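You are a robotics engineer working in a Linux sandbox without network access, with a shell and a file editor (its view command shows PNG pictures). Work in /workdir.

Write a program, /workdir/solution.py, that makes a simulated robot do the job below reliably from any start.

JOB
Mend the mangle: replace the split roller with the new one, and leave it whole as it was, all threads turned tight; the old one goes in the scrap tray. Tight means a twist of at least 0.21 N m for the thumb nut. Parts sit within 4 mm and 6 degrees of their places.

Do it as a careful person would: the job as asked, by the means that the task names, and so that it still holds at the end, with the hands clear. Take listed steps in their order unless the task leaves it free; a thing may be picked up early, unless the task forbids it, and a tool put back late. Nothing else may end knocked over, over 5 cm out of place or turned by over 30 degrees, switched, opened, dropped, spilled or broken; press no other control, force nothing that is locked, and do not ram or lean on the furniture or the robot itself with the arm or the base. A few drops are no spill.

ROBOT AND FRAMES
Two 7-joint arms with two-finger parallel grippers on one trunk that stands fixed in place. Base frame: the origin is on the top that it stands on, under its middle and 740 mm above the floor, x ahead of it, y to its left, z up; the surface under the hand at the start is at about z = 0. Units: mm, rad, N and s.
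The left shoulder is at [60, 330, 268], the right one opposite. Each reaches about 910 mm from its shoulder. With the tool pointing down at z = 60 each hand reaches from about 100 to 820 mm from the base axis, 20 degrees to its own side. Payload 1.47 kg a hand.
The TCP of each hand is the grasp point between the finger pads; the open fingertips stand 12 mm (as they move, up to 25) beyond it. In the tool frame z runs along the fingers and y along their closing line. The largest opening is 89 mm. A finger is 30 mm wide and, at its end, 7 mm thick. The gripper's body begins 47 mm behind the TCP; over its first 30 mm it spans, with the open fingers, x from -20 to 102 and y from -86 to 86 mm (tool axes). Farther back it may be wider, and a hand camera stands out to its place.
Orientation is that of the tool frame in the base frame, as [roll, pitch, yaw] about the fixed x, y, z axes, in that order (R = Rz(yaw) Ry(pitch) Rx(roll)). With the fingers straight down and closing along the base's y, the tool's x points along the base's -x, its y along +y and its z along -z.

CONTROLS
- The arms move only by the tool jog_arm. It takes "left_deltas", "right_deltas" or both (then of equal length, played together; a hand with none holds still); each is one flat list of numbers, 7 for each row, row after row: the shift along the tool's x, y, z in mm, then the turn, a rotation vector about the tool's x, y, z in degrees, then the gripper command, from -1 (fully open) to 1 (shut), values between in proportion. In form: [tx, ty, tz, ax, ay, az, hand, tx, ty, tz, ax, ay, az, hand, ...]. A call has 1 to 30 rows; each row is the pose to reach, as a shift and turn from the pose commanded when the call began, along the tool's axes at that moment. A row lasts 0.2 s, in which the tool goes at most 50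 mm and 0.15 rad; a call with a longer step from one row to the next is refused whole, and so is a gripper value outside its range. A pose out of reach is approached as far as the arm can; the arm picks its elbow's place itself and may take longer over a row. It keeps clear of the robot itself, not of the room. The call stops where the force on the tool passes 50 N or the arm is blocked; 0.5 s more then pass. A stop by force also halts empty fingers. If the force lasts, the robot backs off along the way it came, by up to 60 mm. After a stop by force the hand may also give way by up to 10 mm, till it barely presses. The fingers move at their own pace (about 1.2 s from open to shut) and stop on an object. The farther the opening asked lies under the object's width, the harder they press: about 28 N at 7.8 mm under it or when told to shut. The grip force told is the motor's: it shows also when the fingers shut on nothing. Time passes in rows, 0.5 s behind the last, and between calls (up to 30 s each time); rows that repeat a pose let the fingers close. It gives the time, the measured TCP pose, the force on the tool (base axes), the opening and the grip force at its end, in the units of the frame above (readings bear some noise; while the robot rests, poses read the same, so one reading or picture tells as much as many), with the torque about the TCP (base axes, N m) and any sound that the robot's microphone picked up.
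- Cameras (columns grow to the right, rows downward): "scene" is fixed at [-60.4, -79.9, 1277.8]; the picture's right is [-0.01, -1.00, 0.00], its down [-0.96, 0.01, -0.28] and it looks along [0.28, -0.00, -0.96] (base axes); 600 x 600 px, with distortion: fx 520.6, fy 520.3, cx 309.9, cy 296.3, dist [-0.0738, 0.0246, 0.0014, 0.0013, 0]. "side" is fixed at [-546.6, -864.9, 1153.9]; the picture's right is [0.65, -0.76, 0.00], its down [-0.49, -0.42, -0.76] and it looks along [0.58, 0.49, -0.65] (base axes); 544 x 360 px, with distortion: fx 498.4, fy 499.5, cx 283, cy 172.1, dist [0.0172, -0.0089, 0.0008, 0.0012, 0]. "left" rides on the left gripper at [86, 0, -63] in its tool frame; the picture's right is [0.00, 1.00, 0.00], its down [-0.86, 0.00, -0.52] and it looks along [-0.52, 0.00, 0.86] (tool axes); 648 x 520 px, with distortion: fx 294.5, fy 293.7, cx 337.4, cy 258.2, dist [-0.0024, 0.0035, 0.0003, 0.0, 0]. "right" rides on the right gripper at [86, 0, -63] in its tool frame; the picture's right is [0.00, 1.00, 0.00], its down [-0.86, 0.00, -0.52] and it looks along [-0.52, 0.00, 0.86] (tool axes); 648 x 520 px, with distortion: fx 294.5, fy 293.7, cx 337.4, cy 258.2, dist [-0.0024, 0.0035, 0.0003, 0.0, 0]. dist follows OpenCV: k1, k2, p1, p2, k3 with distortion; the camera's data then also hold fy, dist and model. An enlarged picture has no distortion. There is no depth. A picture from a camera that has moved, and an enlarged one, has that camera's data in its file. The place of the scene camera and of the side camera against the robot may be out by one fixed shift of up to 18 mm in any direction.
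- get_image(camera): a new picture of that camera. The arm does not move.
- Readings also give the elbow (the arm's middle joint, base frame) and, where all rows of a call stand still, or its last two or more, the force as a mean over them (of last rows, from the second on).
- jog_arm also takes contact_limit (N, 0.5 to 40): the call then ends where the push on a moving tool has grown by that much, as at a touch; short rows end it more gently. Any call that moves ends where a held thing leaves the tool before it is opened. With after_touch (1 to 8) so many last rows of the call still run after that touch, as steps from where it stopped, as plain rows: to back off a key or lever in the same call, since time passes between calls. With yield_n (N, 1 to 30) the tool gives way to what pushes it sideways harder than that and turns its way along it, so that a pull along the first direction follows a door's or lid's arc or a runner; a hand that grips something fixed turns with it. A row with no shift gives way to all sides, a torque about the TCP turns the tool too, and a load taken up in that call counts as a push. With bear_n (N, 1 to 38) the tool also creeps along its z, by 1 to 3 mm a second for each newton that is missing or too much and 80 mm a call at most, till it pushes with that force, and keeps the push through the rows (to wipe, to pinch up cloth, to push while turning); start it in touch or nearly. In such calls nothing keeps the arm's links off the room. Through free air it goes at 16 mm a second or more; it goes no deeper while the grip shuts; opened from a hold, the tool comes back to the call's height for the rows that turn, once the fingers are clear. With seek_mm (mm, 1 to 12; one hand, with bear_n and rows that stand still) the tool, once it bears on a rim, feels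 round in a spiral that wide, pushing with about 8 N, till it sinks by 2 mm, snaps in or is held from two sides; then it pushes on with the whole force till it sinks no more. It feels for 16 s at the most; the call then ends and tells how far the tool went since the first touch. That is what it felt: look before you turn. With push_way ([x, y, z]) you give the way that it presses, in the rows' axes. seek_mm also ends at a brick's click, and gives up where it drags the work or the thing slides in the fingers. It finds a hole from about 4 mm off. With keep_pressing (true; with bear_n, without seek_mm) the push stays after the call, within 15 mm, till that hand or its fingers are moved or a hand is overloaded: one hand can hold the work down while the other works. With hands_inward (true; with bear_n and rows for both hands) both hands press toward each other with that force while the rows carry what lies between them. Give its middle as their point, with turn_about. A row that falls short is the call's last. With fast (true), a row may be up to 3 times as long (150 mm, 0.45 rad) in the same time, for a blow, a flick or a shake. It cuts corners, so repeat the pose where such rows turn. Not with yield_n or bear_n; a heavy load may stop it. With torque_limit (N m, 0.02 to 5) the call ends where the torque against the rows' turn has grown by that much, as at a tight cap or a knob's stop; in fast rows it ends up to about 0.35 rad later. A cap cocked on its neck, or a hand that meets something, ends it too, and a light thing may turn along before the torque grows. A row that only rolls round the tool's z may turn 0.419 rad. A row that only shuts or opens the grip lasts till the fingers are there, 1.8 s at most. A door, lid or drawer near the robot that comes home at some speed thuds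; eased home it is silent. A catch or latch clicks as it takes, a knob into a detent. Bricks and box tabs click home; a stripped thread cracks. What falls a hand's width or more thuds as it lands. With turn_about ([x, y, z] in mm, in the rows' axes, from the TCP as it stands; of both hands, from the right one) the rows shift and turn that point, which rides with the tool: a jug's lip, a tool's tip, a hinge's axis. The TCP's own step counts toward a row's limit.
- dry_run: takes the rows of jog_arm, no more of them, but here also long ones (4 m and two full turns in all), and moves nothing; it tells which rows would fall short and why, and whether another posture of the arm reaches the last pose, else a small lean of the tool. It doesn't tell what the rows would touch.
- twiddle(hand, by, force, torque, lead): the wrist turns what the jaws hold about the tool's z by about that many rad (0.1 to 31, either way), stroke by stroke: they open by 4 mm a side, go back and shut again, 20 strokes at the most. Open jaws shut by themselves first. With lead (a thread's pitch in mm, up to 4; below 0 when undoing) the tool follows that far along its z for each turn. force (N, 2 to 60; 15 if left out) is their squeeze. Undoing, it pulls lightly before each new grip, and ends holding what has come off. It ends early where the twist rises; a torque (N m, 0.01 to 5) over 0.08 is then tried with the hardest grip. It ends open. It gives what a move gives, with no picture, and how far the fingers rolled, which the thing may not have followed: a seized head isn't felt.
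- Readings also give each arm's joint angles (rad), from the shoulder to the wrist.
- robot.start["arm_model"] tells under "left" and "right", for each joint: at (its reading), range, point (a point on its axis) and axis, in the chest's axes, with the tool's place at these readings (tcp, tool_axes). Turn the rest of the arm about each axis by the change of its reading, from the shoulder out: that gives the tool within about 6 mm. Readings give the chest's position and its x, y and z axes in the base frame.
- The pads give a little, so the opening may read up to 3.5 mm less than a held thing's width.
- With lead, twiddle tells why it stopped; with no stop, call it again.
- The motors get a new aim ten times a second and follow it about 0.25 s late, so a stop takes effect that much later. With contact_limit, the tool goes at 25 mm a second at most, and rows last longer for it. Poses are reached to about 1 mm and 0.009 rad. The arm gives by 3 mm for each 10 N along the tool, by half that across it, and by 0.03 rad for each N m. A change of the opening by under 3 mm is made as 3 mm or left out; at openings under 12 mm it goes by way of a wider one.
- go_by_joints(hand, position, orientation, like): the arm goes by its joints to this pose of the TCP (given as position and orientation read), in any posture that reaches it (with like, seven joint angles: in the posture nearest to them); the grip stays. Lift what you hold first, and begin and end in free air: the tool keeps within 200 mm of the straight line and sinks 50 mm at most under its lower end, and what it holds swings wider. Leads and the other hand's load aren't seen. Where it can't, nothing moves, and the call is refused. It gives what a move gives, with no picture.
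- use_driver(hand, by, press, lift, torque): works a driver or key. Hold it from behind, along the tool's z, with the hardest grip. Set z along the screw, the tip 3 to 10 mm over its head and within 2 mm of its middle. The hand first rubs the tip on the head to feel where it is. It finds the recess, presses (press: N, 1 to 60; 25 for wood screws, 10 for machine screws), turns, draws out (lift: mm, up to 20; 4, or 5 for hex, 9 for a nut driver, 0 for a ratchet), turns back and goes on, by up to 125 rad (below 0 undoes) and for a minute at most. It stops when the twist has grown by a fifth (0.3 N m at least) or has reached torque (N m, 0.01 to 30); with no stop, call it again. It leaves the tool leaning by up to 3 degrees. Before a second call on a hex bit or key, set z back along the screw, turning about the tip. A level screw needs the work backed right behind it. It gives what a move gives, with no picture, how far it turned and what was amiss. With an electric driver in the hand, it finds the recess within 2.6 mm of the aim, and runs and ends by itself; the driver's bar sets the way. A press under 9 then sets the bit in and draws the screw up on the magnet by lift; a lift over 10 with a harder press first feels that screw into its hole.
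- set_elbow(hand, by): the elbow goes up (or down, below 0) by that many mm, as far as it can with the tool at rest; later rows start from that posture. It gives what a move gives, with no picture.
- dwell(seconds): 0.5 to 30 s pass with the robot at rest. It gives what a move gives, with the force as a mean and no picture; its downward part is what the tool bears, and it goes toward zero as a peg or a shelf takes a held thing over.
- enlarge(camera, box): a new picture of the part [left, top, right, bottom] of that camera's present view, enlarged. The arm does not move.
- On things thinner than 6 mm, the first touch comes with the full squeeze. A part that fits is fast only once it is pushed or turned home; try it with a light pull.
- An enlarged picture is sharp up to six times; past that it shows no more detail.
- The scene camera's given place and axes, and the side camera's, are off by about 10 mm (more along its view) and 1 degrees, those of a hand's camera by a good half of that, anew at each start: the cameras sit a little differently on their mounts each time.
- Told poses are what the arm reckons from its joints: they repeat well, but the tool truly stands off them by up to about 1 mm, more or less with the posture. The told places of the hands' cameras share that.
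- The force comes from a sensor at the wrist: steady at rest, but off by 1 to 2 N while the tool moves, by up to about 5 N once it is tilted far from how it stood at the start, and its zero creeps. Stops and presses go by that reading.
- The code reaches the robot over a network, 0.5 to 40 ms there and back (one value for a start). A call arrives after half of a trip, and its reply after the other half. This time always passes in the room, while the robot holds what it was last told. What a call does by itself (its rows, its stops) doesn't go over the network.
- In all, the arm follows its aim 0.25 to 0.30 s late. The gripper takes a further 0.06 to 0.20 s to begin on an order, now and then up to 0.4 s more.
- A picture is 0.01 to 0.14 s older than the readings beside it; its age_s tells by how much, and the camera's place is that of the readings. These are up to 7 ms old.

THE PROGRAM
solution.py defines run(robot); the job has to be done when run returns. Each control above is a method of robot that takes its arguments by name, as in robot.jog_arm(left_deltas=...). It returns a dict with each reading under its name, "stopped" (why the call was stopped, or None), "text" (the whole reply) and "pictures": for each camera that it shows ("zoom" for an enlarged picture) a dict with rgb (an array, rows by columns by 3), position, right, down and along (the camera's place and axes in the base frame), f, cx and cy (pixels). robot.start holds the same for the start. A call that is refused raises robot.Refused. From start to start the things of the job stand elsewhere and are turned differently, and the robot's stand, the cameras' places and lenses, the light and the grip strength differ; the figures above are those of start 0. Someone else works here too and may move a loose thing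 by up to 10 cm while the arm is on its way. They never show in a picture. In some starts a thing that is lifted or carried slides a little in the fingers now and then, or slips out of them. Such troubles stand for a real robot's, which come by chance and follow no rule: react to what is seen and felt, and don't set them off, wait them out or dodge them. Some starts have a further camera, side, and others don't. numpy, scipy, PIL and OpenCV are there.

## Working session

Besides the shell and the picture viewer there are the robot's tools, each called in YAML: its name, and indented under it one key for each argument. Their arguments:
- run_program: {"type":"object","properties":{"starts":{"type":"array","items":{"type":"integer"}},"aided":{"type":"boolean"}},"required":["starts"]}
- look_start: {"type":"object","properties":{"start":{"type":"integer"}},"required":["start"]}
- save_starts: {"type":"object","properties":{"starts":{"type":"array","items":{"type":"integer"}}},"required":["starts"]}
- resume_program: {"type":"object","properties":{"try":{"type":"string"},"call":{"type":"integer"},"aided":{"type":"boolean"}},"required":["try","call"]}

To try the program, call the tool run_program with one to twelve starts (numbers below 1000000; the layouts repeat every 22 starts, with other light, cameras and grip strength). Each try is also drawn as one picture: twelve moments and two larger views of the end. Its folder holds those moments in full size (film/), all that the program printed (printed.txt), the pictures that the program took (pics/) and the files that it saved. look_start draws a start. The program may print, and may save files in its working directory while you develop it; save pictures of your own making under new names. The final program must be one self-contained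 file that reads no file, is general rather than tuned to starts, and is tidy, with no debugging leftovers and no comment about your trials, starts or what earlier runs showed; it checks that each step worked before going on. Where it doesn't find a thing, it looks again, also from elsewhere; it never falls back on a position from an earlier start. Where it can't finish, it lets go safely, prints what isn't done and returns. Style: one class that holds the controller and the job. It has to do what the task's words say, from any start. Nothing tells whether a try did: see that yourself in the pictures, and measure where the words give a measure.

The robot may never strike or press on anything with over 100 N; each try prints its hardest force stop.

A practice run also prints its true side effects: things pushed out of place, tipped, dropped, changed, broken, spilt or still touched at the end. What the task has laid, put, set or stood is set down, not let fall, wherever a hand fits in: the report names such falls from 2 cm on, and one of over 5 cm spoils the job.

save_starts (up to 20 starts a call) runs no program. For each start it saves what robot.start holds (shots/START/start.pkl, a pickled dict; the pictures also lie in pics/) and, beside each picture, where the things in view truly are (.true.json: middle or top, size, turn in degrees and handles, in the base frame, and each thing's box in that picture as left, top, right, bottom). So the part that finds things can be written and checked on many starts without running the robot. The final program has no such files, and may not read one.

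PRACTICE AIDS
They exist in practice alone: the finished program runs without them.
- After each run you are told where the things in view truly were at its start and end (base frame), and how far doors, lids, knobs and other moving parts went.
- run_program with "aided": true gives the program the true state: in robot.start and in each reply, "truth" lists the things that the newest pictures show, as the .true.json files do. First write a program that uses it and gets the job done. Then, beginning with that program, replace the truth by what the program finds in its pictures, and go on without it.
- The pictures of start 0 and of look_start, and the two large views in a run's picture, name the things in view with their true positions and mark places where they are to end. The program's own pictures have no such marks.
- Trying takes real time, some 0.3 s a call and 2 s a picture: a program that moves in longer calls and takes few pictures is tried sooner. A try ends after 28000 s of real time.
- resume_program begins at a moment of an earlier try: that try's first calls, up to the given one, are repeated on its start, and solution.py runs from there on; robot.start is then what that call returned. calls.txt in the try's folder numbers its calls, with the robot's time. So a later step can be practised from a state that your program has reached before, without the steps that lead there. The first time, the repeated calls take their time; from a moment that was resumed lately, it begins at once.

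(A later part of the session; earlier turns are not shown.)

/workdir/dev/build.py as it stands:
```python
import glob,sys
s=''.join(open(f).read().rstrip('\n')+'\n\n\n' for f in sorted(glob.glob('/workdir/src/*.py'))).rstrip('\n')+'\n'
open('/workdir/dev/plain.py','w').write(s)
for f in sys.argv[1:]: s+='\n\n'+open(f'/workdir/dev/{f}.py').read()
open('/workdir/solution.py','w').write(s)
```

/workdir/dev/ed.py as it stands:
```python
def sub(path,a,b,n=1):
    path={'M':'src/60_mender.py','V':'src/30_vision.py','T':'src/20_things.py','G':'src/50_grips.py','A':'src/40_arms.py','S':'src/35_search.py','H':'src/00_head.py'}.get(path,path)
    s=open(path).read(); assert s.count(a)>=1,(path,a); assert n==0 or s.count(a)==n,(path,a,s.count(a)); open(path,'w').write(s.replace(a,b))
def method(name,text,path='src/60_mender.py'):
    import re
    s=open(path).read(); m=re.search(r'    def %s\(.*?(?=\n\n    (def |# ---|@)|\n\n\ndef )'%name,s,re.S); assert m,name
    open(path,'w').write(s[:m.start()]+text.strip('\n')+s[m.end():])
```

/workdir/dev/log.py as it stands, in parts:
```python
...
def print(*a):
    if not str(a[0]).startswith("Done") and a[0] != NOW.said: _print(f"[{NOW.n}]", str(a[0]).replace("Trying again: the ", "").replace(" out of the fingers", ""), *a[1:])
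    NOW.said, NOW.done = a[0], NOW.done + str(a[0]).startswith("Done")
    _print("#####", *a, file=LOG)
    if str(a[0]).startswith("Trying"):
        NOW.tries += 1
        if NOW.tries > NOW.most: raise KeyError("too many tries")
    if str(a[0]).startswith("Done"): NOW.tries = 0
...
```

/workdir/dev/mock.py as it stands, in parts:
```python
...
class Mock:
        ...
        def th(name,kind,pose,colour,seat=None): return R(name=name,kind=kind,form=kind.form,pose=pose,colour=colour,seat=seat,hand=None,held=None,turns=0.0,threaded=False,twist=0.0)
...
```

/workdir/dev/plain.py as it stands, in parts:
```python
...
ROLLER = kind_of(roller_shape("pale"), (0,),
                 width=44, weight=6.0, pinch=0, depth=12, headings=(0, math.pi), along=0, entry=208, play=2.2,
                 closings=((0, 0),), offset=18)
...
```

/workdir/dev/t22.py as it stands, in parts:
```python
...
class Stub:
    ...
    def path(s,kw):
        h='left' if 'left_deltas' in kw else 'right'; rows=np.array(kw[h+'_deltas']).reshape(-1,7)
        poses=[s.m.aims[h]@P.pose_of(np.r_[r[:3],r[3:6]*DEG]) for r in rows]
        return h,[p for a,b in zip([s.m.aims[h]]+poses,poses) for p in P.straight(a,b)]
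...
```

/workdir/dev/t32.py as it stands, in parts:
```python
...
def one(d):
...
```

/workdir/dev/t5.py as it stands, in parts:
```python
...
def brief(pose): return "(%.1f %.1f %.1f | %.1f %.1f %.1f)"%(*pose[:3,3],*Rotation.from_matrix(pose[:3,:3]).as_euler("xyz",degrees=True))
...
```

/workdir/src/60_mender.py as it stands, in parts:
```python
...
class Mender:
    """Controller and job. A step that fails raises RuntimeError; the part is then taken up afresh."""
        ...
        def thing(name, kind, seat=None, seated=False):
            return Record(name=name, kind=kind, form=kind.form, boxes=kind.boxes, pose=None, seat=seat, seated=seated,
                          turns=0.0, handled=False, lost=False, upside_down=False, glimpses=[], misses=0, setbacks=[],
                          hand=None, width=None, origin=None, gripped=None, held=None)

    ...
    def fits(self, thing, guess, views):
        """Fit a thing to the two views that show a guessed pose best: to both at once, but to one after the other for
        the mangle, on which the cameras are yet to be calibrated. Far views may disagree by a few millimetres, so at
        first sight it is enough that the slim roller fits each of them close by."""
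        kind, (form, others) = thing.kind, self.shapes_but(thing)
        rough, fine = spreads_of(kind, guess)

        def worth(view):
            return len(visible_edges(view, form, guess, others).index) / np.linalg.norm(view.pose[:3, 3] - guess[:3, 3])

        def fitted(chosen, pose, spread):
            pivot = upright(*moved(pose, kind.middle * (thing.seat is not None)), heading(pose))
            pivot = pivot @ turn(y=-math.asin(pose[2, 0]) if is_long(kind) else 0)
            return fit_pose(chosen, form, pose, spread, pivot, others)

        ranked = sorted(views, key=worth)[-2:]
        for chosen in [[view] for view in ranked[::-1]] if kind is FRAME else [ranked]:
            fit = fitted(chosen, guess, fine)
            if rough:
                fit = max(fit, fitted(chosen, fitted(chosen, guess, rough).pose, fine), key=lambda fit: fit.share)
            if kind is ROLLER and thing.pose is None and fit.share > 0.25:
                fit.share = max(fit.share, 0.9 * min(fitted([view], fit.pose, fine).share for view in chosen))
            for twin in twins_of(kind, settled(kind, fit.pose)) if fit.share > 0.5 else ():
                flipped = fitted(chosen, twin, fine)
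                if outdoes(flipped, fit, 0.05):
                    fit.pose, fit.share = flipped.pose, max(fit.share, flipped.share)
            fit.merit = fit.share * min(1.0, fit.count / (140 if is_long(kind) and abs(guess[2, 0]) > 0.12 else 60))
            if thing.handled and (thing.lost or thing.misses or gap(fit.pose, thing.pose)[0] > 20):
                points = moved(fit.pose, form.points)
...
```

```bash
cd /workdir && python3 - <<'E'
import re
A=[re.findall(r'(ok|NO) (\S+) wrong (\S+) off (\S+)',l) for l in open('/tmp/t32.txt')]
B=[re.findall(r'(ok|NO) (\S+) wrong (\S+) off (\S+)',l) for l in open('/tmp/t32b.txt')]
names=[l.split()[0] for l in open('/tmp/t32b.txt')]
for k,n in enumerate(('leaflet','tray')):
    print(n,'margin general',sorted(round(float(r[k][1])-float(r[k][2]),2) for r in A)[:5],'restricted',sorted(round(float(r[k][1])-float(r[k][2]),2) for r in B)[:5])
    print('   wrong rose',[(a,y[k][2],x[k][2]) for a,x,y in zip(names,A,B) if float(x[k][2])>float(y[k][2])+0.02 and float(x[k][2])>0.5])
import sys; sys.path.insert(0,'dev')
from ed import sub
sub('M','''first sight it is enough that the slim roller fits each of them close by."""''','''first sight it is enough that the thing fits each of them close by."""''')
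sub('M','''if kind is ROLLER and thing.pose is None and fit.share > 0.25:''','''if thing.pose is None and len(chosen) > 1 and fit.share > 0.25:''')
E
python3 dev/build.py; python3 - <<'E'
import sys; sys.path.insert(0,'/workdir/dev')
import t32, plain as P
from t5 import brief
f=P.Mender.find
def g(self,th,views,radius=None):
    ok=f(self,th,views,radius); print('  ',th.name,ok,brief(th.pose)); return ok
P.Mender.find=g
for n in ('037_start157','033_start138','037_start148','044_start203'): print(t32.one('/workdir/runs/'+n))
E
grep -h -o "mangle leaflet[^;]*" runs/037_start157/*.txt | head -2; timeout 400 python3 dev/mock.py 5 6 2>&1 | tail
```

```text
leaflet margin general [0.17, 0.2, 0.2, 0.2, 0.21] restricted [0.06, 0.12, 0.17, 0.19, 0.19]
   wrong rose [('037_start149', '0.52', '0.58'), ('037_start157', '0.59', '0.65'), ('040_start178', '0.39', '0.52')]
tray margin general [0.34, 0.35, 0.37, 0.37, 0.38] restricted [0.33, 0.34, 0.37, 0.37, 0.38]
   wrong rose [('037_start153', '0.47', '0.53')]
   leaflet True (564.8 -348.0 0.0 | 0.0 0.0 -89.6)
   scrap tray True (309.1 414.1 0.0 | 0.0 0.0 19.2)
   new roller True (304.0 -298.1 34.7 | 0.0 0.9 -0.2)
037_start157 | ok 0.82 wrong 0.65 off 832 | ok 0.88 wrong 0.50 off 0 | ok 0.78 wrong 0.33 off 1
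   leaflet True (906.4 314.0 0.0 | 0.0 0.0 -0.6)
   scrap tray True (144.3 52.7 0.0 | 0.0 0.0 95.1)
   new roller True (868.0 -27.7 28.5 | 0.0 -3.8 161.0)
033_start138 | ok 0.98 wrong 0.39 off 0 | ok 0.82 wrong 0.00 off 0 | ok 0.71 wrong 0.58 off 14
   leaflet True (905.4 308.9 0.0 | 0.0 0.0 -0.6)
   scrap tray True (145.1 48.0 0.0 | 0.0 0.0 84.6)
   new roller True (855.4 46.1 31.1 | -0.0 -0.1 89.7)
037_start148 | ok 0.84 wrong 0.48 off 0 | ok 0.98 wrong 0.61 off 0 | ok 0.85 wrong 0.00 off 8
   leaflet True (565.6 -453.0 0.0 | 0.0 0.0 -91.1)
   scrap tray True (317.6 307.5 0.0 | 0.0 0.0 163.2)
   new roller True (213.2 -435.0 28.6 | 0.0 -3.8 83.1)
044_start203 | ok 0.86 wrong 0.42 off 0 | ok 0.87 wrong 0.34 off 0 | ok 0.69 wrong 0.45 off -1
== start 5: bad [] notes 0 sim 602 cpu 25 calls 348 pics 53 real 29 expo 219 high 16 J 0
== start 6: bad [] notes 0 sim 603 cpu 26 calls 356 pics 56 real 30 expo 163 high 0 J 0
```

```bash
cd /workdir && python3 dev/build.py && cmp solution.py dev/plain.py && awk 'length>130' solution.py | wc -l && md5sum solution.py
```

```text
0
2a9c7570c11b6819dbc881e52d4e796f  solution.py
```

run_program:
  starts: [203,207,208,209,210,211,212,213,214,215,216,217]

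```text
start 203: the program ran to its end; ended at 677 s after 362 calls; force stops 0; side effects: none; picture: runs/045_start203/film.png
truly, at the start (base frame, mm): mangle frame middle [168.0, 10.0, 117.0], turned -79.0 degrees; crank roller middle [173.0, -20.0, 64.0], turned -79.0 degrees; new roller middle [216.0, -437.0, 29.0], turned 83.0 degrees; bearing block middle [145.0, 129.0, 160.0], turned 101.0 degrees; bearing block middle [190.0, -108.0, 160.0], turned -79.0 degrees; leaf spring middle [168.0, 10.0, 190.0], turned -79.0 degrees; top bar middle [168.0, 10.0, 210.0], turned -79.0 degrees; thumb nut middle [125.0, 124.0, 227.0], turned -79.0 degrees; thumb nut middle [211.0, -104.0, 227.0], turned -79.0 degrees; split roller middle [168.0, 10.0, 129.0], turned -79.0 degrees; scrap top [317.0, 306.0, 4.0], turned -106.0 degrees
truly, at the end (base frame, mm): mangle frame middle [168.0, 10.0, 117.0], turned -79.0 degrees; crank roller middle [173.0, -20.0, 64.0], turned -79.0 degrees; new roller middle [167.0, 11.0, 129.0], turned 101.0 degrees; bearing block middle [145.0, 129.0, 160.0], turned 101.0 degrees; bearing block middle [191.0, -108.0, 160.0], turned -79.0 degrees; leaf spring middle [168.0, 10.0, 189.0], turned -79.0 degrees; top bar middle [168.0, 10.0, 210.0], turned -79.0 degrees; thumb nut middle [125.0, 124.0, 227.0], turned -116.0 degrees; thumb nut middle [211.0, -104.0, 227.0], turned -31.0 degrees; split roller middle [318.0, 306.0, 26.0], turned -16.0 degrees; scrap top [317.0, 306.0, 4.0], turned -106.0 degrees
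Done: take off the first thumb nut.
Done: take off the second thumb nut.
Done: take off the top bar.
Done: take off the leaf spring.
Done: take off the first bearing block.
Done: take off the second bearing block.
Done: scrap the split roller.
Done: put in the new roller.
Done: put back the second bearing block.
Done: put back the first bearing block.
Done: put back the leaf spring.
Done: put back the top bar.
Done: put back the second thumb nut.
Done: put back the first thumb nut.

start 207: the program ran to its end; ended at 848 s after 490 calls; force stops 0; side effects: none; picture: runs/045_start207/film.png
truly, at the start (base frame, mm): mangle frame middle [177.0, -35.0, 117.0], turned -81.0 degrees; crank roller middle [182.0, -65.0, 64.0], turned -81.0 degrees; new roller middle [300.0, -400.0, 34.0], turned 0.0 degrees; bearing block middle [157.0, 84.0, 160.0], turned 99.0 degrees; bearing block middle [197.0, -153.0, 160.0], turned -81.0 degrees; leaf spring middle [177.0, -35.0, 190.0], turned -81.0 degrees; top bar middle [177.0, -35.0, 210.0], turned -81.0 degrees; thumb nut middle [136.0, 80.0, 227.0], turned -81.0 degrees; thumb nut middle [217.0, -150.0, 227.0], turned -81.0 degrees; split roller middle [177.0, -35.0, 129.0], turned -81.0 degrees; scrap top [294.0, 338.0, 4.0], turned -85.0 degrees; mangle leaflet middle [565.0, -450.0, 133.0], turned -90.0 degrees
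truly, at the end (base frame, mm): mangle frame middle [177.0, -35.0, 117.0], turned -81.0 degrees; crank roller middle [182.0, -65.0, 64.0], turned -81.0 degrees; new roller middle [177.0, -34.0, 129.0], turned 99.0 degrees; bearing block middle [158.0, 84.0, 160.0], turned 99.0 degrees; bearing block middle [196.0, -153.0, 160.0], turned -81.0 degrees; leaf spring middle [177.0, -35.0, 190.0], turned -81.0 degrees; top bar middle [177.0, -35.0, 210.0], turned -81.0 degrees; thumb nut middle [136.0, 80.0, 227.0], turned -67.0 degrees; thumb nut middle [217.0, -150.0, 227.0], turned -131.0 degrees; split roller middle [295.0, 338.0, 26.0], turned 5.0 degrees; scrap top [294.0, 338.0, 4.0], turned -85.0 degrees
Done: take off the first thumb nut.
Done: take off the second thumb nut.
Done: take off the top bar.
Done: take off the leaf spring.
Done: take off the first bearing block.
Done: take off the second bearing block.
Done: scrap the split roller.
Done: put in the new roller.
Trying again: the second bearing block has slipped out of the fingers.
Trying again: the second bearing block has slipped out of the fingers.
Done: put back the second bearing block.
Done: put back the first bearing block.
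Done: put back the leaf spring.
Done: put back the top bar.
Done: put back the second thumb nut.
Trying again: the first thumb nut isn't between the fingers.
Done: put back the first thumb nut.

start 208: the program ran to its end; ended at 664 s after 356 calls; force stops 0; side effects: none; picture: runs/045_start208/film.png
truly, at the start (base frame, mm): mangle frame middle [442.0, -121.0, 117.0], turned -8.0 degrees; crank roller middle [473.0, -125.0, 64.0], turned -8.0 degrees; new roller middle [814.0, -61.0, 34.0], turned 83.0 degrees; bearing block middle [323.0, -105.0, 160.0], turned 172.0 degrees; bearing block middle [561.0, -138.0, 160.0], turned -8.0 degrees; top bar middle [442.0, -121.0, 210.0], turned -8.0 degrees; thumb nut middle [320.0, -125.0, 227.0], turned -8.0 degrees; thumb nut middle [564.0, -117.0, 227.0], turned -8.0 degrees; split roller middle [442.0, -121.0, 129.0], turned -8.0 degrees; scrap top [165.0, 62.0, 4.0], turned -11.0 degrees
truly, at the end (base frame, mm): mangle frame middle [442.0, -121.0, 117.0], turned -8.0 degrees; crank roller middle [473.0, -125.0, 64.0], turned -8.0 degrees; new roller middle [441.0, -122.0, 129.0], turned 172.0 degrees; bearing block middle [323.0, -104.0, 161.0], turned 172.0 degrees; bearing block middle [561.0, -138.0, 161.0], turned -8.0 degrees; leaf spring middle [442.0, -121.0, 190.0], turned -8.0 degrees; top bar middle [443.0, -121.0, 210.0], turned -8.0 degrees; thumb nut middle [320.0, -125.0, 227.0], turned -12.0 degrees; thumb nut middle [564.0, -117.0, 227.0], turned 16.0 degrees; split roller middle [165.0, 62.0, 26.0], turned 78.0 degrees; scrap top [165.0, 62.0, 4.0], turned -11.0 degrees
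Done: take off the first thumb nut.
Done: take off the second thumb nut.
Done: take off the top bar.
Done: take off the leaf spring.
Done: take off the first bearing block.
Done: take off the second bearing block.
Done: scrap the split roller.
Done: put in the new roller.
Done: put back the second bearing block.
Done: put back the first bearing block.
Done: put back the leaf spring.
Done: put back the top bar.
Done: put back the second thumb nut.
Done: put back the first thumb nut.

start 209: the program ran to its end; ended at 736 s after 405 calls; force stops 0; side effects: none; picture: runs/045_start209/film.png
truly, at the start (base frame, mm): mangle frame middle [230.0, 90.0, 117.0], turned -115.0 degrees; crank roller middle [217.0, 62.0, 64.0], turned -115.0 degrees; new roller middle [350.0, -250.0, 34.0], turned 0.0 degrees; bearing block middle [281.0, 199.0, 160.0], turned 65.0 degrees; bearing block middle [179.0, -19.0, 160.0], turned -115.0 degrees; leaf spring middle [230.0, 90.0, 190.0], turned -115.0 degrees; top bar middle [230.0, 90.0, 210.0], turned -115.0 degrees; thumb nut middle [262.0, 207.0, 227.0], turned -115.0 degrees; thumb nut middle [198.0, -28.0, 227.0], turned -115.0 degrees; split roller middle [230.0, 90.0, 129.0], turned -115.0 degrees; scrap top [363.0, 516.0, 4.0], turned -82.0 degrees
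truly, at the end (base frame, mm): mangle frame middle [230.0, 90.0, 117.0], turned -115.0 degrees; crank roller middle [217.0, 62.0, 64.0], turned -115.0 degrees; new roller middle [230.0, 89.0, 129.0], turned 65.0 degrees; bearing block middle [281.0, 199.0, 160.0], turned 65.0 degrees; bearing block middle [179.0, -19.0, 160.0], turned -115.0 degrees; leaf spring middle [230.0, 89.0, 190.0], turned -115.0 degrees; top bar middle [231.0, 90.0, 210.0], turned -115.0 degrees; thumb nut middle [262.0, 207.0, 227.0], turned -154.0 degrees; thumb nut middle [198.0, -28.0, 227.0], turned -104.0 degrees; split roller middle [364.0, 516.0, 26.0], turned 8.0 degrees; scrap top [363.0, 516.0, 4.0], turned -82.0 degrees
Done: take off the first thumb nut.
Done: take off the second thumb nut.
Done: take off the top bar.
Done: take off the leaf spring.
Done: take off the first bearing block.
Done: take off the second bearing block.
Done: scrap the split roller.
Done: put in the new roller.
Done: put back the second bearing block.
Trying again: the first bearing block has slipped out of the fingers.
Done: put back the first bearing block.
Done: put back the leaf spring.
Trying again: the top bar has slipped out of the fingers.
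Done: put back the top bar.
Done: put back the second thumb nut.
Done: put back the first thumb nut.

start 210: the program ran to its end; ended at 663 s after 356 calls; force stops 0; side effects: none; picture: runs/045_start210/film.png
truly, at the start (base frame, mm): mangle frame middle [429.0, -61.0, 117.0], turned 6.0 degrees; crank roller middle [460.0, -58.0, 64.0], turned 6.0 degrees; new roller middle [850.0, 50.0, 34.0], turned 90.0 degrees; bearing block middle [309.0, -73.0, 160.0], turned -174.0 degrees; bearing block middle [549.0, -48.0, 160.0], turned 6.0 degrees; leaf spring middle [429.0, -61.0, 190.0], turned 6.0 degrees; top bar middle [429.0, -61.0, 210.0], turned 6.0 degrees; thumb nut middle [312.0, -94.0, 227.0], turned 6.0 degrees; thumb nut middle [546.0, -28.0, 227.0], turned 6.0 degrees; split roller middle [429.0, -61.0, 129.0], turned 6.0 degrees; scrap top [180.0, 50.0, 4.0], turned 5.0 degrees
truly, at the end (base frame, mm): mangle frame middle [429.0, -61.0, 117.0], turned 6.0 degrees; crank roller middle [460.0, -57.0, 64.0], turned 6.0 degrees; new roller middle [428.0, -61.0, 129.0], turned 6.0 degrees; bearing block middle [309.0, -73.0, 161.0], turned -174.0 degrees; bearing block middle [548.0, -48.0, 161.0], turned 6.0 degrees; leaf spring middle [429.0, -60.0, 190.0], turned 6.0 degrees; top bar middle [429.0, -61.0, 210.0], turned 6.0 degrees; thumb nut middle [312.0, -94.0, 227.0], turned -29.0 degrees; thumb nut middle [546.0, -28.0, 227.0], turned 29.0 degrees; split roller middle [179.0, 47.0, 26.0], turned -85.0 degrees; scrap top [180.0, 50.0, 4.0], turned 5.0 degrees
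Done: take off the first thumb nut.
Done: take off the second thumb nut.
Done: take off the top bar.
Done: take off the leaf spring.
Done: take off the first bearing block.
Done: take off the second bearing block.
Done: scrap the split roller.
Done: put in the new roller.
Done: put back the second bearing block.
Done: put back the first bearing block.
Done: put back the leaf spring.
Done: put back the top bar.
Done: put back the second thumb nut.
Done: put back the first thumb nut.

start 211: the program ran to its end; ended at 680 s after 375 calls; force stops 0; side effects: none; picture: runs/045_start211/film.png
truly, at the start (base frame, mm): mangle frame middle [208.0, 19.0, 117.0], turned -115.0 degrees; crank roller middle [195.0, -9.0, 64.0], turned -115.0 degrees; new roller middle [350.0, -250.0, 34.0], turned 0.0 degrees; bearing block middle [260.0, 127.0, 160.0], turned 65.0 degrees; bearing block middle [157.0, -90.0, 160.0], turned -115.0 degrees; leaf spring middle [208.0, 19.0, 190.0], turned -115.0 degrees; top bar middle [208.0, 19.0, 210.0], turned -115.0 degrees; thumb nut middle [241.0, 136.0, 227.0], turned -115.0 degrees; thumb nut middle [176.0, -99.0, 227.0], turned -115.0 degrees; split roller middle [208.0, 19.0, 129.0], turned -115.0 degrees; scrap top [338.0, 480.0, 4.0], turned -86.0 degrees
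truly, at the end (base frame, mm): mangle frame middle [208.0, 19.0, 117.0], turned -115.0 degrees; crank roller middle [195.0, -9.0, 64.0], turned -115.0 degrees; new roller middle [209.0, 19.0, 129.0], turned 65.0 degrees; bearing block middle [260.0, 128.0, 160.0], turned 65.0 degrees; bearing block middle [157.0, -90.0, 160.0], turned -116.0 degrees; leaf spring middle [208.0, 18.0, 189.0], turned -115.0 degrees; top bar middle [209.0, 19.0, 210.0], turned -116.0 degrees; thumb nut middle [241.0, 136.0, 227.0], turned -120.0 degrees; thumb nut middle [176.0, -99.0, 227.0], turned -158.0 degrees; split roller middle [338.0, 481.0, 26.0], turned 3.0 degrees; scrap top [338.0, 480.0, 4.0], turned -86.0 degrees
Done: take off the first thumb nut.
Done: take off the second thumb nut.
Done: take off the top bar.
Done: take off the leaf spring.
Done: take off the first bearing block.
Done: take off the second bearing block.
Done: scrap the split roller.
Done: put in the new roller.
Done: put back the second bearing block.
Trying again: the first bearing block isn't between the fingers.
Done: put back the first bearing block.
Done: put back the leaf spring.
Done: put back the top bar.
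Done: put back the second thumb nut.
Done: put back the first thumb nut.

start 212: the program ran to its end; ended at 854 s after 491 calls; force stops 0; side effects: none; picture: runs/045_start212/film.png
truly, at the start (base frame, mm): mangle frame middle [184.0, -27.0, 117.0], turned -80.0 degrees; crank roller middle [189.0, -57.0, 64.0], turned -80.0 degrees; new roller middle [300.0, -400.0, 34.0], turned 0.0 degrees; bearing block middle [162.0, 92.0, 160.0], turned 100.0 degrees; bearing block middle [205.0, -145.0, 160.0], turned -80.0 degrees; leaf spring middle [184.0, -27.0, 190.0], turned -80.0 degrees; top bar middle [184.0, -27.0, 210.0], turned -80.0 degrees; thumb nut middle [142.0, 88.0, 227.0], turned -80.0 degrees; thumb nut middle [225.0, -141.0, 227.0], turned -80.0 degrees; split roller middle [184.0, -27.0, 129.0], turned -80.0 degrees; scrap top [300.0, 367.0, 4.0], turned -96.0 degrees; mangle leaflet middle [565.0, -450.0, 133.0], turned -90.0 degrees; roller rest middle [300.0, -400.0, 19.0], turned -90.0 degrees
truly, at the end (base frame, mm): mangle frame middle [183.0, -27.0, 117.0], turned -80.0 degrees; crank roller middle [189.0, -57.0, 64.0], turned -80.0 degrees; new roller middle [183.0, -27.0, 129.0], turned 100.0 degrees; bearing block middle [162.0, 92.0, 160.0], turned 100.0 degrees; bearing block middle [205.0, -145.0, 160.0], turned -80.0 degrees; leaf spring middle [184.0, -26.0, 189.0], turned -80.0 degrees; top bar middle [183.0, -26.0, 210.0], turned -80.0 degrees; thumb nut middle [142.0, 88.0, 227.0], turned -99.0 degrees; thumb nut middle [225.0, -141.0, 227.0], turned 79.0 degrees; split roller middle [302.0, 367.0, 26.0], turned -6.0 degrees; scrap top [300.0, 367.0, 4.0], turned -96.0 degrees
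Done: take off the first thumb nut.
Done: take off the second thumb nut.
Done: take off the top bar.
Done: take off the leaf spring.
Trying again: the first bearing block has slipped out of the fingers.
Done: take off the first bearing block.
Trying again: the second bearing block has slipped out of the fingers.
Done: take off the second bearing block.
Done: scrap the split roller.
Done: put in the new roller.
Done: put back the second bearing block.
Done: put back the first bearing block.
Trying again: the leaf spring has slipped out of the fingers.
Done: put back the leaf spring.
Trying again: the top bar has slipped out of the fingers.
Done: put back the top bar.
Trying again: the second thumb nut has slipped out of the fingers.
Done: put back the second thumb nut.
Done: put back the first thumb nut.

start 213: the program ran to its end; ended at 700 s after 378 calls; force stops 0; side effects: none; picture: runs/045_start213/film.png
truly, at the start (base frame, mm): mangle frame middle [190.0, -96.0, 117.0], turned -70.0 degrees; crank roller middle [200.0, -125.0, 64.0], turned -70.0 degrees; new roller middle [300.0, -400.0, 34.0], turned 0.0 degrees; bearing block middle [150.0, 17.0, 160.0], turned 110.0 degrees; bearing block middle [230.0, -209.0, 160.0], turned -70.0 degrees; leaf spring middle [190.0, -96.0, 190.0], turned -70.0 degrees; top bar middle [190.0, -96.0, 210.0], turned -70.0 degrees; thumb nut middle [130.0, 10.0, 227.0], turned -70.0 degrees; thumb nut middle [250.0, -202.0, 227.0], turned -70.0 degrees; split roller middle [190.0, -96.0, 129.0], turned -70.0 degrees; scrap top [318.0, 364.0, 4.0], turned -71.0 degrees
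truly, at the end (base frame, mm): mangle frame middle [190.0, -96.0, 117.0], turned -71.0 degrees; crank roller middle [200.0, -125.0, 64.0], turned -71.0 degrees; new roller middle [190.0, -95.0, 129.0], turned 109.0 degrees; bearing block middle [150.0, 18.0, 160.0], turned 109.0 degrees; bearing block middle [231.0, -209.0, 160.0], turned -71.0 degrees; leaf spring middle [190.0, -95.0, 189.0], turned -70.0 degrees; top bar middle [190.0, -95.0, 210.0], turned -71.0 degrees; thumb nut middle [130.0, 10.0, 227.0], turned -113.0 degrees; thumb nut middle [250.0, -202.0, 227.0], turned -109.0 degrees; split roller middle [318.0, 363.0, 26.0], turned 19.0 degrees; scrap top [318.0, 364.0, 4.0], turned -71.0 degrees
Done: take off the first thumb nut.
Done: take off the second thumb nut.
Done: take off the top bar.
Done: take off the leaf spring.
Done: take off the first bearing block.
Done: take off the second bearing block.
Done: scrap the split roller.
Done: put in the new roller.
Done: put back the second bearing block.
Trying again: the first bearing block isn't between the fingers.
Done: put back the first bearing block.
Done: put back the leaf spring.
Done: put back the top bar.
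Done: put back the second thumb nut.
Done: put back the first thumb nut.

start 214: the program ran to its end; ended at 724 s after 390 calls; force stops 0; side effects: none; picture: runs/045_start214/film.png
truly, at the start (base frame, mm): mangle frame middle [482.0, -114.0, 117.0], turned 15.0 degrees; crank roller middle [512.0, -106.0, 64.0], turned 15.0 degrees; new roller middle [850.0, 50.0, 34.0], turned 90.0 degrees; bearing block middle [366.0, -144.0, 160.0], turned -165.0 degrees; bearing block middle [599.0, -84.0, 160.0], turned 15.0 degrees; leaf spring middle [482.0, -114.0, 190.0], turned 15.0 degrees; top bar middle [482.0, -114.0, 210.0], turned 15.0 degrees; thumb nut middle [371.0, -164.0, 227.0], turned 15.0 degrees; thumb nut middle [593.0, -64.0, 227.0], turned 15.0 degrees; split roller middle [482.0, -114.0, 129.0], turned 15.0 degrees; scrap top [143.0, 45.0, 4.0], turned -5.0 degrees
truly, at the end (base frame, mm): mangle frame middle [482.0, -114.0, 117.0], turned 14.0 degrees; crank roller middle [512.0, -106.0, 64.0], turned 14.0 degrees; new roller middle [483.0, -114.0, 129.0], turned 14.0 degrees; bearing block middle [366.0, -144.0, 160.0], turned -166.0 degrees; bearing block middle [599.0, -84.0, 160.0], turned 14.0 degrees; leaf spring middle [483.0, -114.0, 190.0], turned 14.0 degrees; top bar middle [483.0, -114.0, 210.0], turned 14.0 degrees; thumb nut middle [371.0, -164.0, 227.0], turned -138.0 degrees; thumb nut middle [593.0, -64.0, 227.0], turned 16.0 degrees; split roller middle [144.0, 47.0, 26.0], turned 85.0 degrees; scrap top [143.0, 46.0, 4.0], turned -5.0 degrees
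Done: take off the first thumb nut.
Done: take off the second thumb nut.
Done: take off the top bar.
Done: take off the leaf spring.
Done: take off the first bearing block.
Done: take off the second bearing block.
Done: scrap the split roller.
Done: put in the new roller.
Done: put back the second bearing block.
Done: put back the first bearing block.
Trying again: the fingers met something on their way to the leaf spring.
Done: put back the leaf spring.
Done: put back the top bar.
Done: put back the second thumb nut.
Done: put back the first thumb nut.

start 215: the program ran to its end; ended at 665 s after 369 calls; force stops 0; side effects: none; picture: runs/045_start215/film.png
truly, at the start (base frame, mm): mangle frame middle [180.0, 107.0, 117.0], turned -103.0 degrees; crank roller middle [173.0, 76.0, 64.0], turned -103.0 degrees; new roller middle [300.0, -300.0, 34.0], turned 0.0 degrees; bearing block middle [207.0, 224.0, 160.0], turned 77.0 degrees; bearing block middle [152.0, -11.0, 160.0], turned -103.0 degrees; leaf spring middle [180.0, 107.0, 190.0], turned -103.0 degrees; top bar middle [180.0, 107.0, 210.0], turned -103.0 degrees; thumb nut middle [186.0, 228.0, 227.0], turned -103.0 degrees; thumb nut middle [173.0, -15.0, 227.0], turned -103.0 degrees; split roller middle [180.0, 107.0, 129.0], turned -103.0 degrees; scrap top [317.0, 445.0, 4.0], turned -97.0 degrees
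truly, at the end (base frame, mm): mangle frame middle [180.0, 107.0, 117.0], turned -103.0 degrees; crank roller middle [173.0, 76.0, 64.0], turned -103.0 degrees; new roller middle [180.0, 106.0, 129.0], turned 77.0 degrees; bearing block middle [207.0, 224.0, 160.0], turned 77.0 degrees; bearing block middle [152.0, -10.0, 160.0], turned -103.0 degrees; leaf spring middle [180.0, 107.0, 190.0], turned -103.0 degrees; top bar middle [180.0, 106.0, 210.0], turned -103.0 degrees; thumb nut middle [186.0, 228.0, 227.0], turned -109.0 degrees; thumb nut middle [173.0, -15.0, 227.0], turned -143.0 degrees; split roller middle [318.0, 445.0, 26.0], turned -7.0 degrees; scrap top [317.0, 445.0, 4.0], turned -97.0 degrees
Done: take off the first thumb nut.
Done: take off the second thumb nut.
Done: take off the top bar.
Done: take off the leaf spring.
Done: take off the first bearing block.
Done: take off the second bearing block.
Done: scrap the split roller.
Done: put in the new roller.
Done: put back the second bearing block.
Trying again: the first bearing block has slipped out of the fingers.
Done: put back the first bearing block.
Done: put back the leaf spring.
Done: put back the top bar.
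Done: put back the second thumb nut.
Done: put back the first thumb nut.

start 216: the program ran to its end; ended at 644 s after 358 calls; force stops 0; side effects: none; picture: runs/045_start216/film.png
truly, at the start (base frame, mm): mangle frame middle [187.0, -98.0, 117.0], turned -81.0 degrees; crank roller middle [192.0, -129.0, 64.0], turned -81.0 degrees; new roller middle [235.0, -461.0, 29.0], turned -94.0 degrees; bearing block middle [168.0, 20.0, 160.0], turned 99.0 degrees; bearing block middle [206.0, -217.0, 160.0], turned -81.0 degrees; leaf spring middle [187.0, -98.0, 190.0], turned -81.0 degrees; top bar middle [187.0, -98.0, 210.0], turned -81.0 degrees; thumb nut middle [147.0, 17.0, 227.0], turned -81.0 degrees; thumb nut middle [226.0, -214.0, 227.0], turned -81.0 degrees; split roller middle [187.0, -98.0, 129.0], turned -81.0 degrees; scrap top [312.0, 268.0, 4.0], turned -112.0 degrees; mangle leaflet middle [565.0, -550.0, 133.0], turned -90.0 degrees
truly, at the end (base frame, mm): mangle frame middle [187.0, -99.0, 117.0], turned -81.0 degrees; crank roller middle [192.0, -129.0, 64.0], turned -81.0 degrees; new roller middle [187.0, -98.0, 129.0], turned -81.0 degrees; bearing block middle [168.0, 21.0, 160.0], turned 99.0 degrees; bearing block middle [205.0, -218.0, 160.0], turned -81.0 degrees; leaf spring middle [186.0, -98.0, 189.0], turned -81.0 degrees; top bar middle [187.0, -98.0, 210.0], turned -81.0 degrees; thumb nut middle [147.0, 17.0, 227.0], turned -85.0 degrees; thumb nut middle [226.0, -214.0, 227.0], turned -60.0 degrees; split roller middle [311.0, 269.0, 26.0], turned -22.0 degrees; scrap top [312.0, 268.0, 4.0], turned -112.0 degrees
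Done: take off the first thumb nut.
Done: take off the second thumb nut.
Done: take off the top bar.
Done: take off the leaf spring.
Done: take off the first bearing block.
Done: take off the second bearing block.
Done: scrap the split roller.
Done: put in the new roller.
Done: put back the second bearing block.
Done: put back the first bearing block.
Done: put back the leaf spring.
Done: put back the top bar.
Done: put back the second thumb nut.
Done: put back the first thumb nut.

start 217: the program ran to its end; ended at 679 s after 370 calls; force stops 0; side effects: none; picture: runs/045_start217/film.png
truly, at the start (base frame, mm): mangle frame middle [193.0, -105.0, 117.0], turned -71.0 degrees; crank roller middle [202.0, -135.0, 64.0], turned -71.0 degrees; new roller middle [300.0, -500.0, 34.0], turned 0.0 degrees; bearing block middle [154.0, 9.0, 160.0], turned 109.0 degrees; bearing block middle [231.0, -219.0, 160.0], turned -71.0 degrees; leaf spring middle [193.0, -105.0, 190.0], turned -71.0 degrees; top bar middle [193.0, -105.0, 210.0], turned -71.0 degrees; thumb nut middle [134.0, 2.0, 227.0], turned -71.0 degrees; thumb nut middle [251.0, -212.0, 227.0], turned -71.0 degrees; split roller middle [193.0, -105.0, 129.0], turned -71.0 degrees; scrap top [310.0, 218.0, 4.0], turned -101.0 degrees
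truly, at the end (base frame, mm): mangle frame middle [192.0, -105.0, 117.0], turned -71.0 degrees; crank roller middle [202.0, -135.0, 64.0], turned -71.0 degrees; new roller middle [192.0, -105.0, 129.0], turned 109.0 degrees; bearing block middle [153.0, 9.0, 160.0], turned 109.0 degrees; bearing block middle [231.0, -220.0, 160.0], turned -71.0 degrees; leaf spring middle [193.0, -105.0, 189.0], turned -71.0 degrees; top bar middle [193.0, -105.0, 210.0], turned -72.0 degrees; thumb nut middle [134.0, 2.0, 227.0], turned -80.0 degrees; thumb nut middle [250.0, -212.0, 227.0], turned -50.0 degrees; split roller middle [309.0, 218.0, 26.0], turned -11.0 degrees; scrap top [310.0, 218.0, 4.0], turned -101.0 degrees
Done: take off the first thumb nut.
Done: take off the second thumb nut.
Done: take off the top bar.
Done: take off the leaf spring.
Done: take off the first bearing block.
Done: take off the second bearing block.
Done: scrap the split roller.
Done: put in the new roller.
Done: put back the second bearing block.
Trying again: the first bearing block has slipped out of the fingers.
Done: put back the first bearing block.
Trying again: the leaf spring isn't between the fingers.
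Done: put back the leaf spring.
Done: put back the top bar.
Done: put back the second thumb nut.
Done: put back the first thumb nut.
```

```bash
cd /workdir && cmp solution.py runs/045_start217/solution.py && echo same && sed -n '/    def tighten/,/^    def back_off/p' solution.py && grep -n "^TIGHT\|^[A-Z_]*TWIST\|^class \|^def run\|^import\|^from" solution.py && grep -c "open(\|pickle\|truth" solution.py; grep -h "tighten" runs/042_start*/log.txt | grep -o "T\[[^]]*\]" | awk -F'[],[]' '{printf "%s ", $4}'; echo; cat runs/045_*/printed.txt | grep -v "^Done" | sed 's/.*has slipped.*/slipped/; s/.*between the fingers.*/not between/' | sort | uniq -c; grep -l slipped runs/045_*/printed.txt | wc -l
```

```text
same
    def tighten(self, part, span):
        """Roll back for a fresh grip on a nut, and turn it on in small steps. Tells whether it held against the twist
        in two of them."""
        hand, now = part.hand, self.rolled(part, span)
        back = np.clip(span.half - 1.1, -span.half, now) - now
        self.jog(hand, [[0, 0, 0, 0, 0, back * share / 3, NUT.width + 10] for share in range(4)])
        slack, twists = self.reply[hand + "_ft_torque"][2], [0.0, 0.0]
        self.grip(hand, 0)
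        for _ in range(int(min(1.1, 2 * span.half) / 0.05)):
            self.jog(hand, [[0, 0, 0, 0, 0, 0.05, 0]])
            twists = sorted([*twists, self.reply[hand + "_ft_torque"][2] - slack])[-2:]
            if twists[0] > WANTED_TWIST:
                break
        return twists[0] > TIGHT_TWIST + 0.04

    # ----------------------------------------------------------------------------------------- job

    def back_off(self, part):
7:import itertools
8:import math
9:from types import SimpleNamespace as Record
11:import cv2
12:import numpy as np
13:from scipy.optimize import least_squares
14:from scipy.spatial import ConvexHull
15:from scipy.spatial.transform import Rotation
331:TIGHT_TWIST, WANTED_TWIST = 0.21, 0.28
1082:class Mender:
2178:def run(robot):
0
 -0.01  0.01  0.1  0.12  0.15  0.17  0.18  0.24  0.18  -0.01  0.1  0.16  0.27  0.2  0.26  0.38  0.44  -0.01  -0.04  0.11  0.1  0.14  0.14  0.19  0.23  0.22  0.18  0.16  0.05  0.07  0.11  0.28  0.33  -0.01  -0.01  0.12  0.16  0.14  0.2  0.16  0.15  0.07  0.23  0.27  0.28  0.4  0.0  0.02  0.06  0.18  0.19  0.14  0.18  0.22  0.41  0.39  0.0  0.02  0.06  0.13  0.15  0.17  0.1  0.18  0.21  0.27  0.15  0.35  0.27  0.4  0.0  0.01  0.11  0.12  0.11  0.19  0.2  0.24  0.27  0.3  0.38 
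      1 Trying again: the fingers met something on their way to the leaf spring.
      4 not between
     11 slipped
5
```

View /workdir/runs/045_start212/film.png

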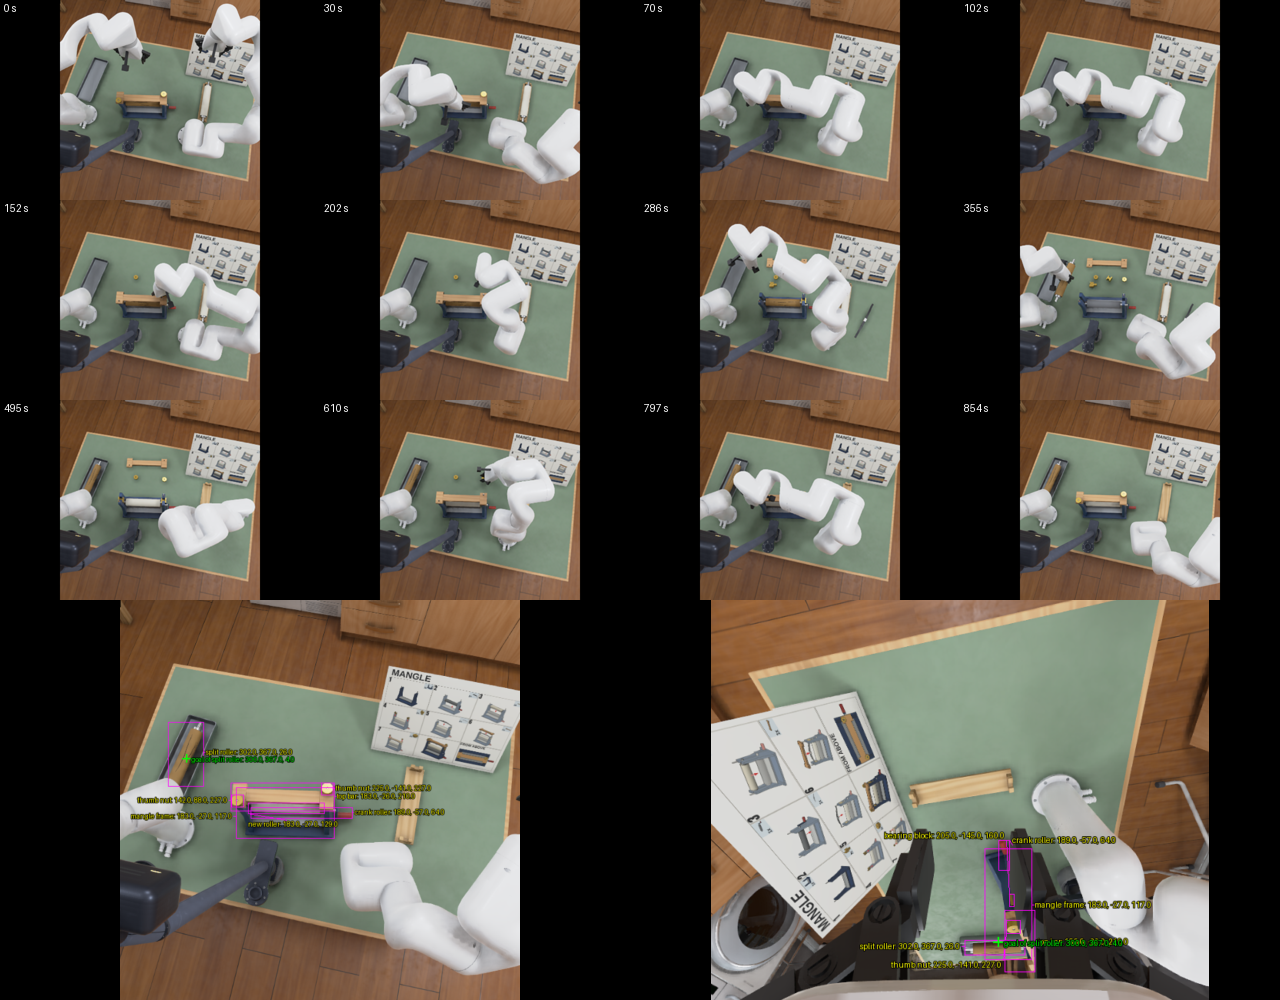

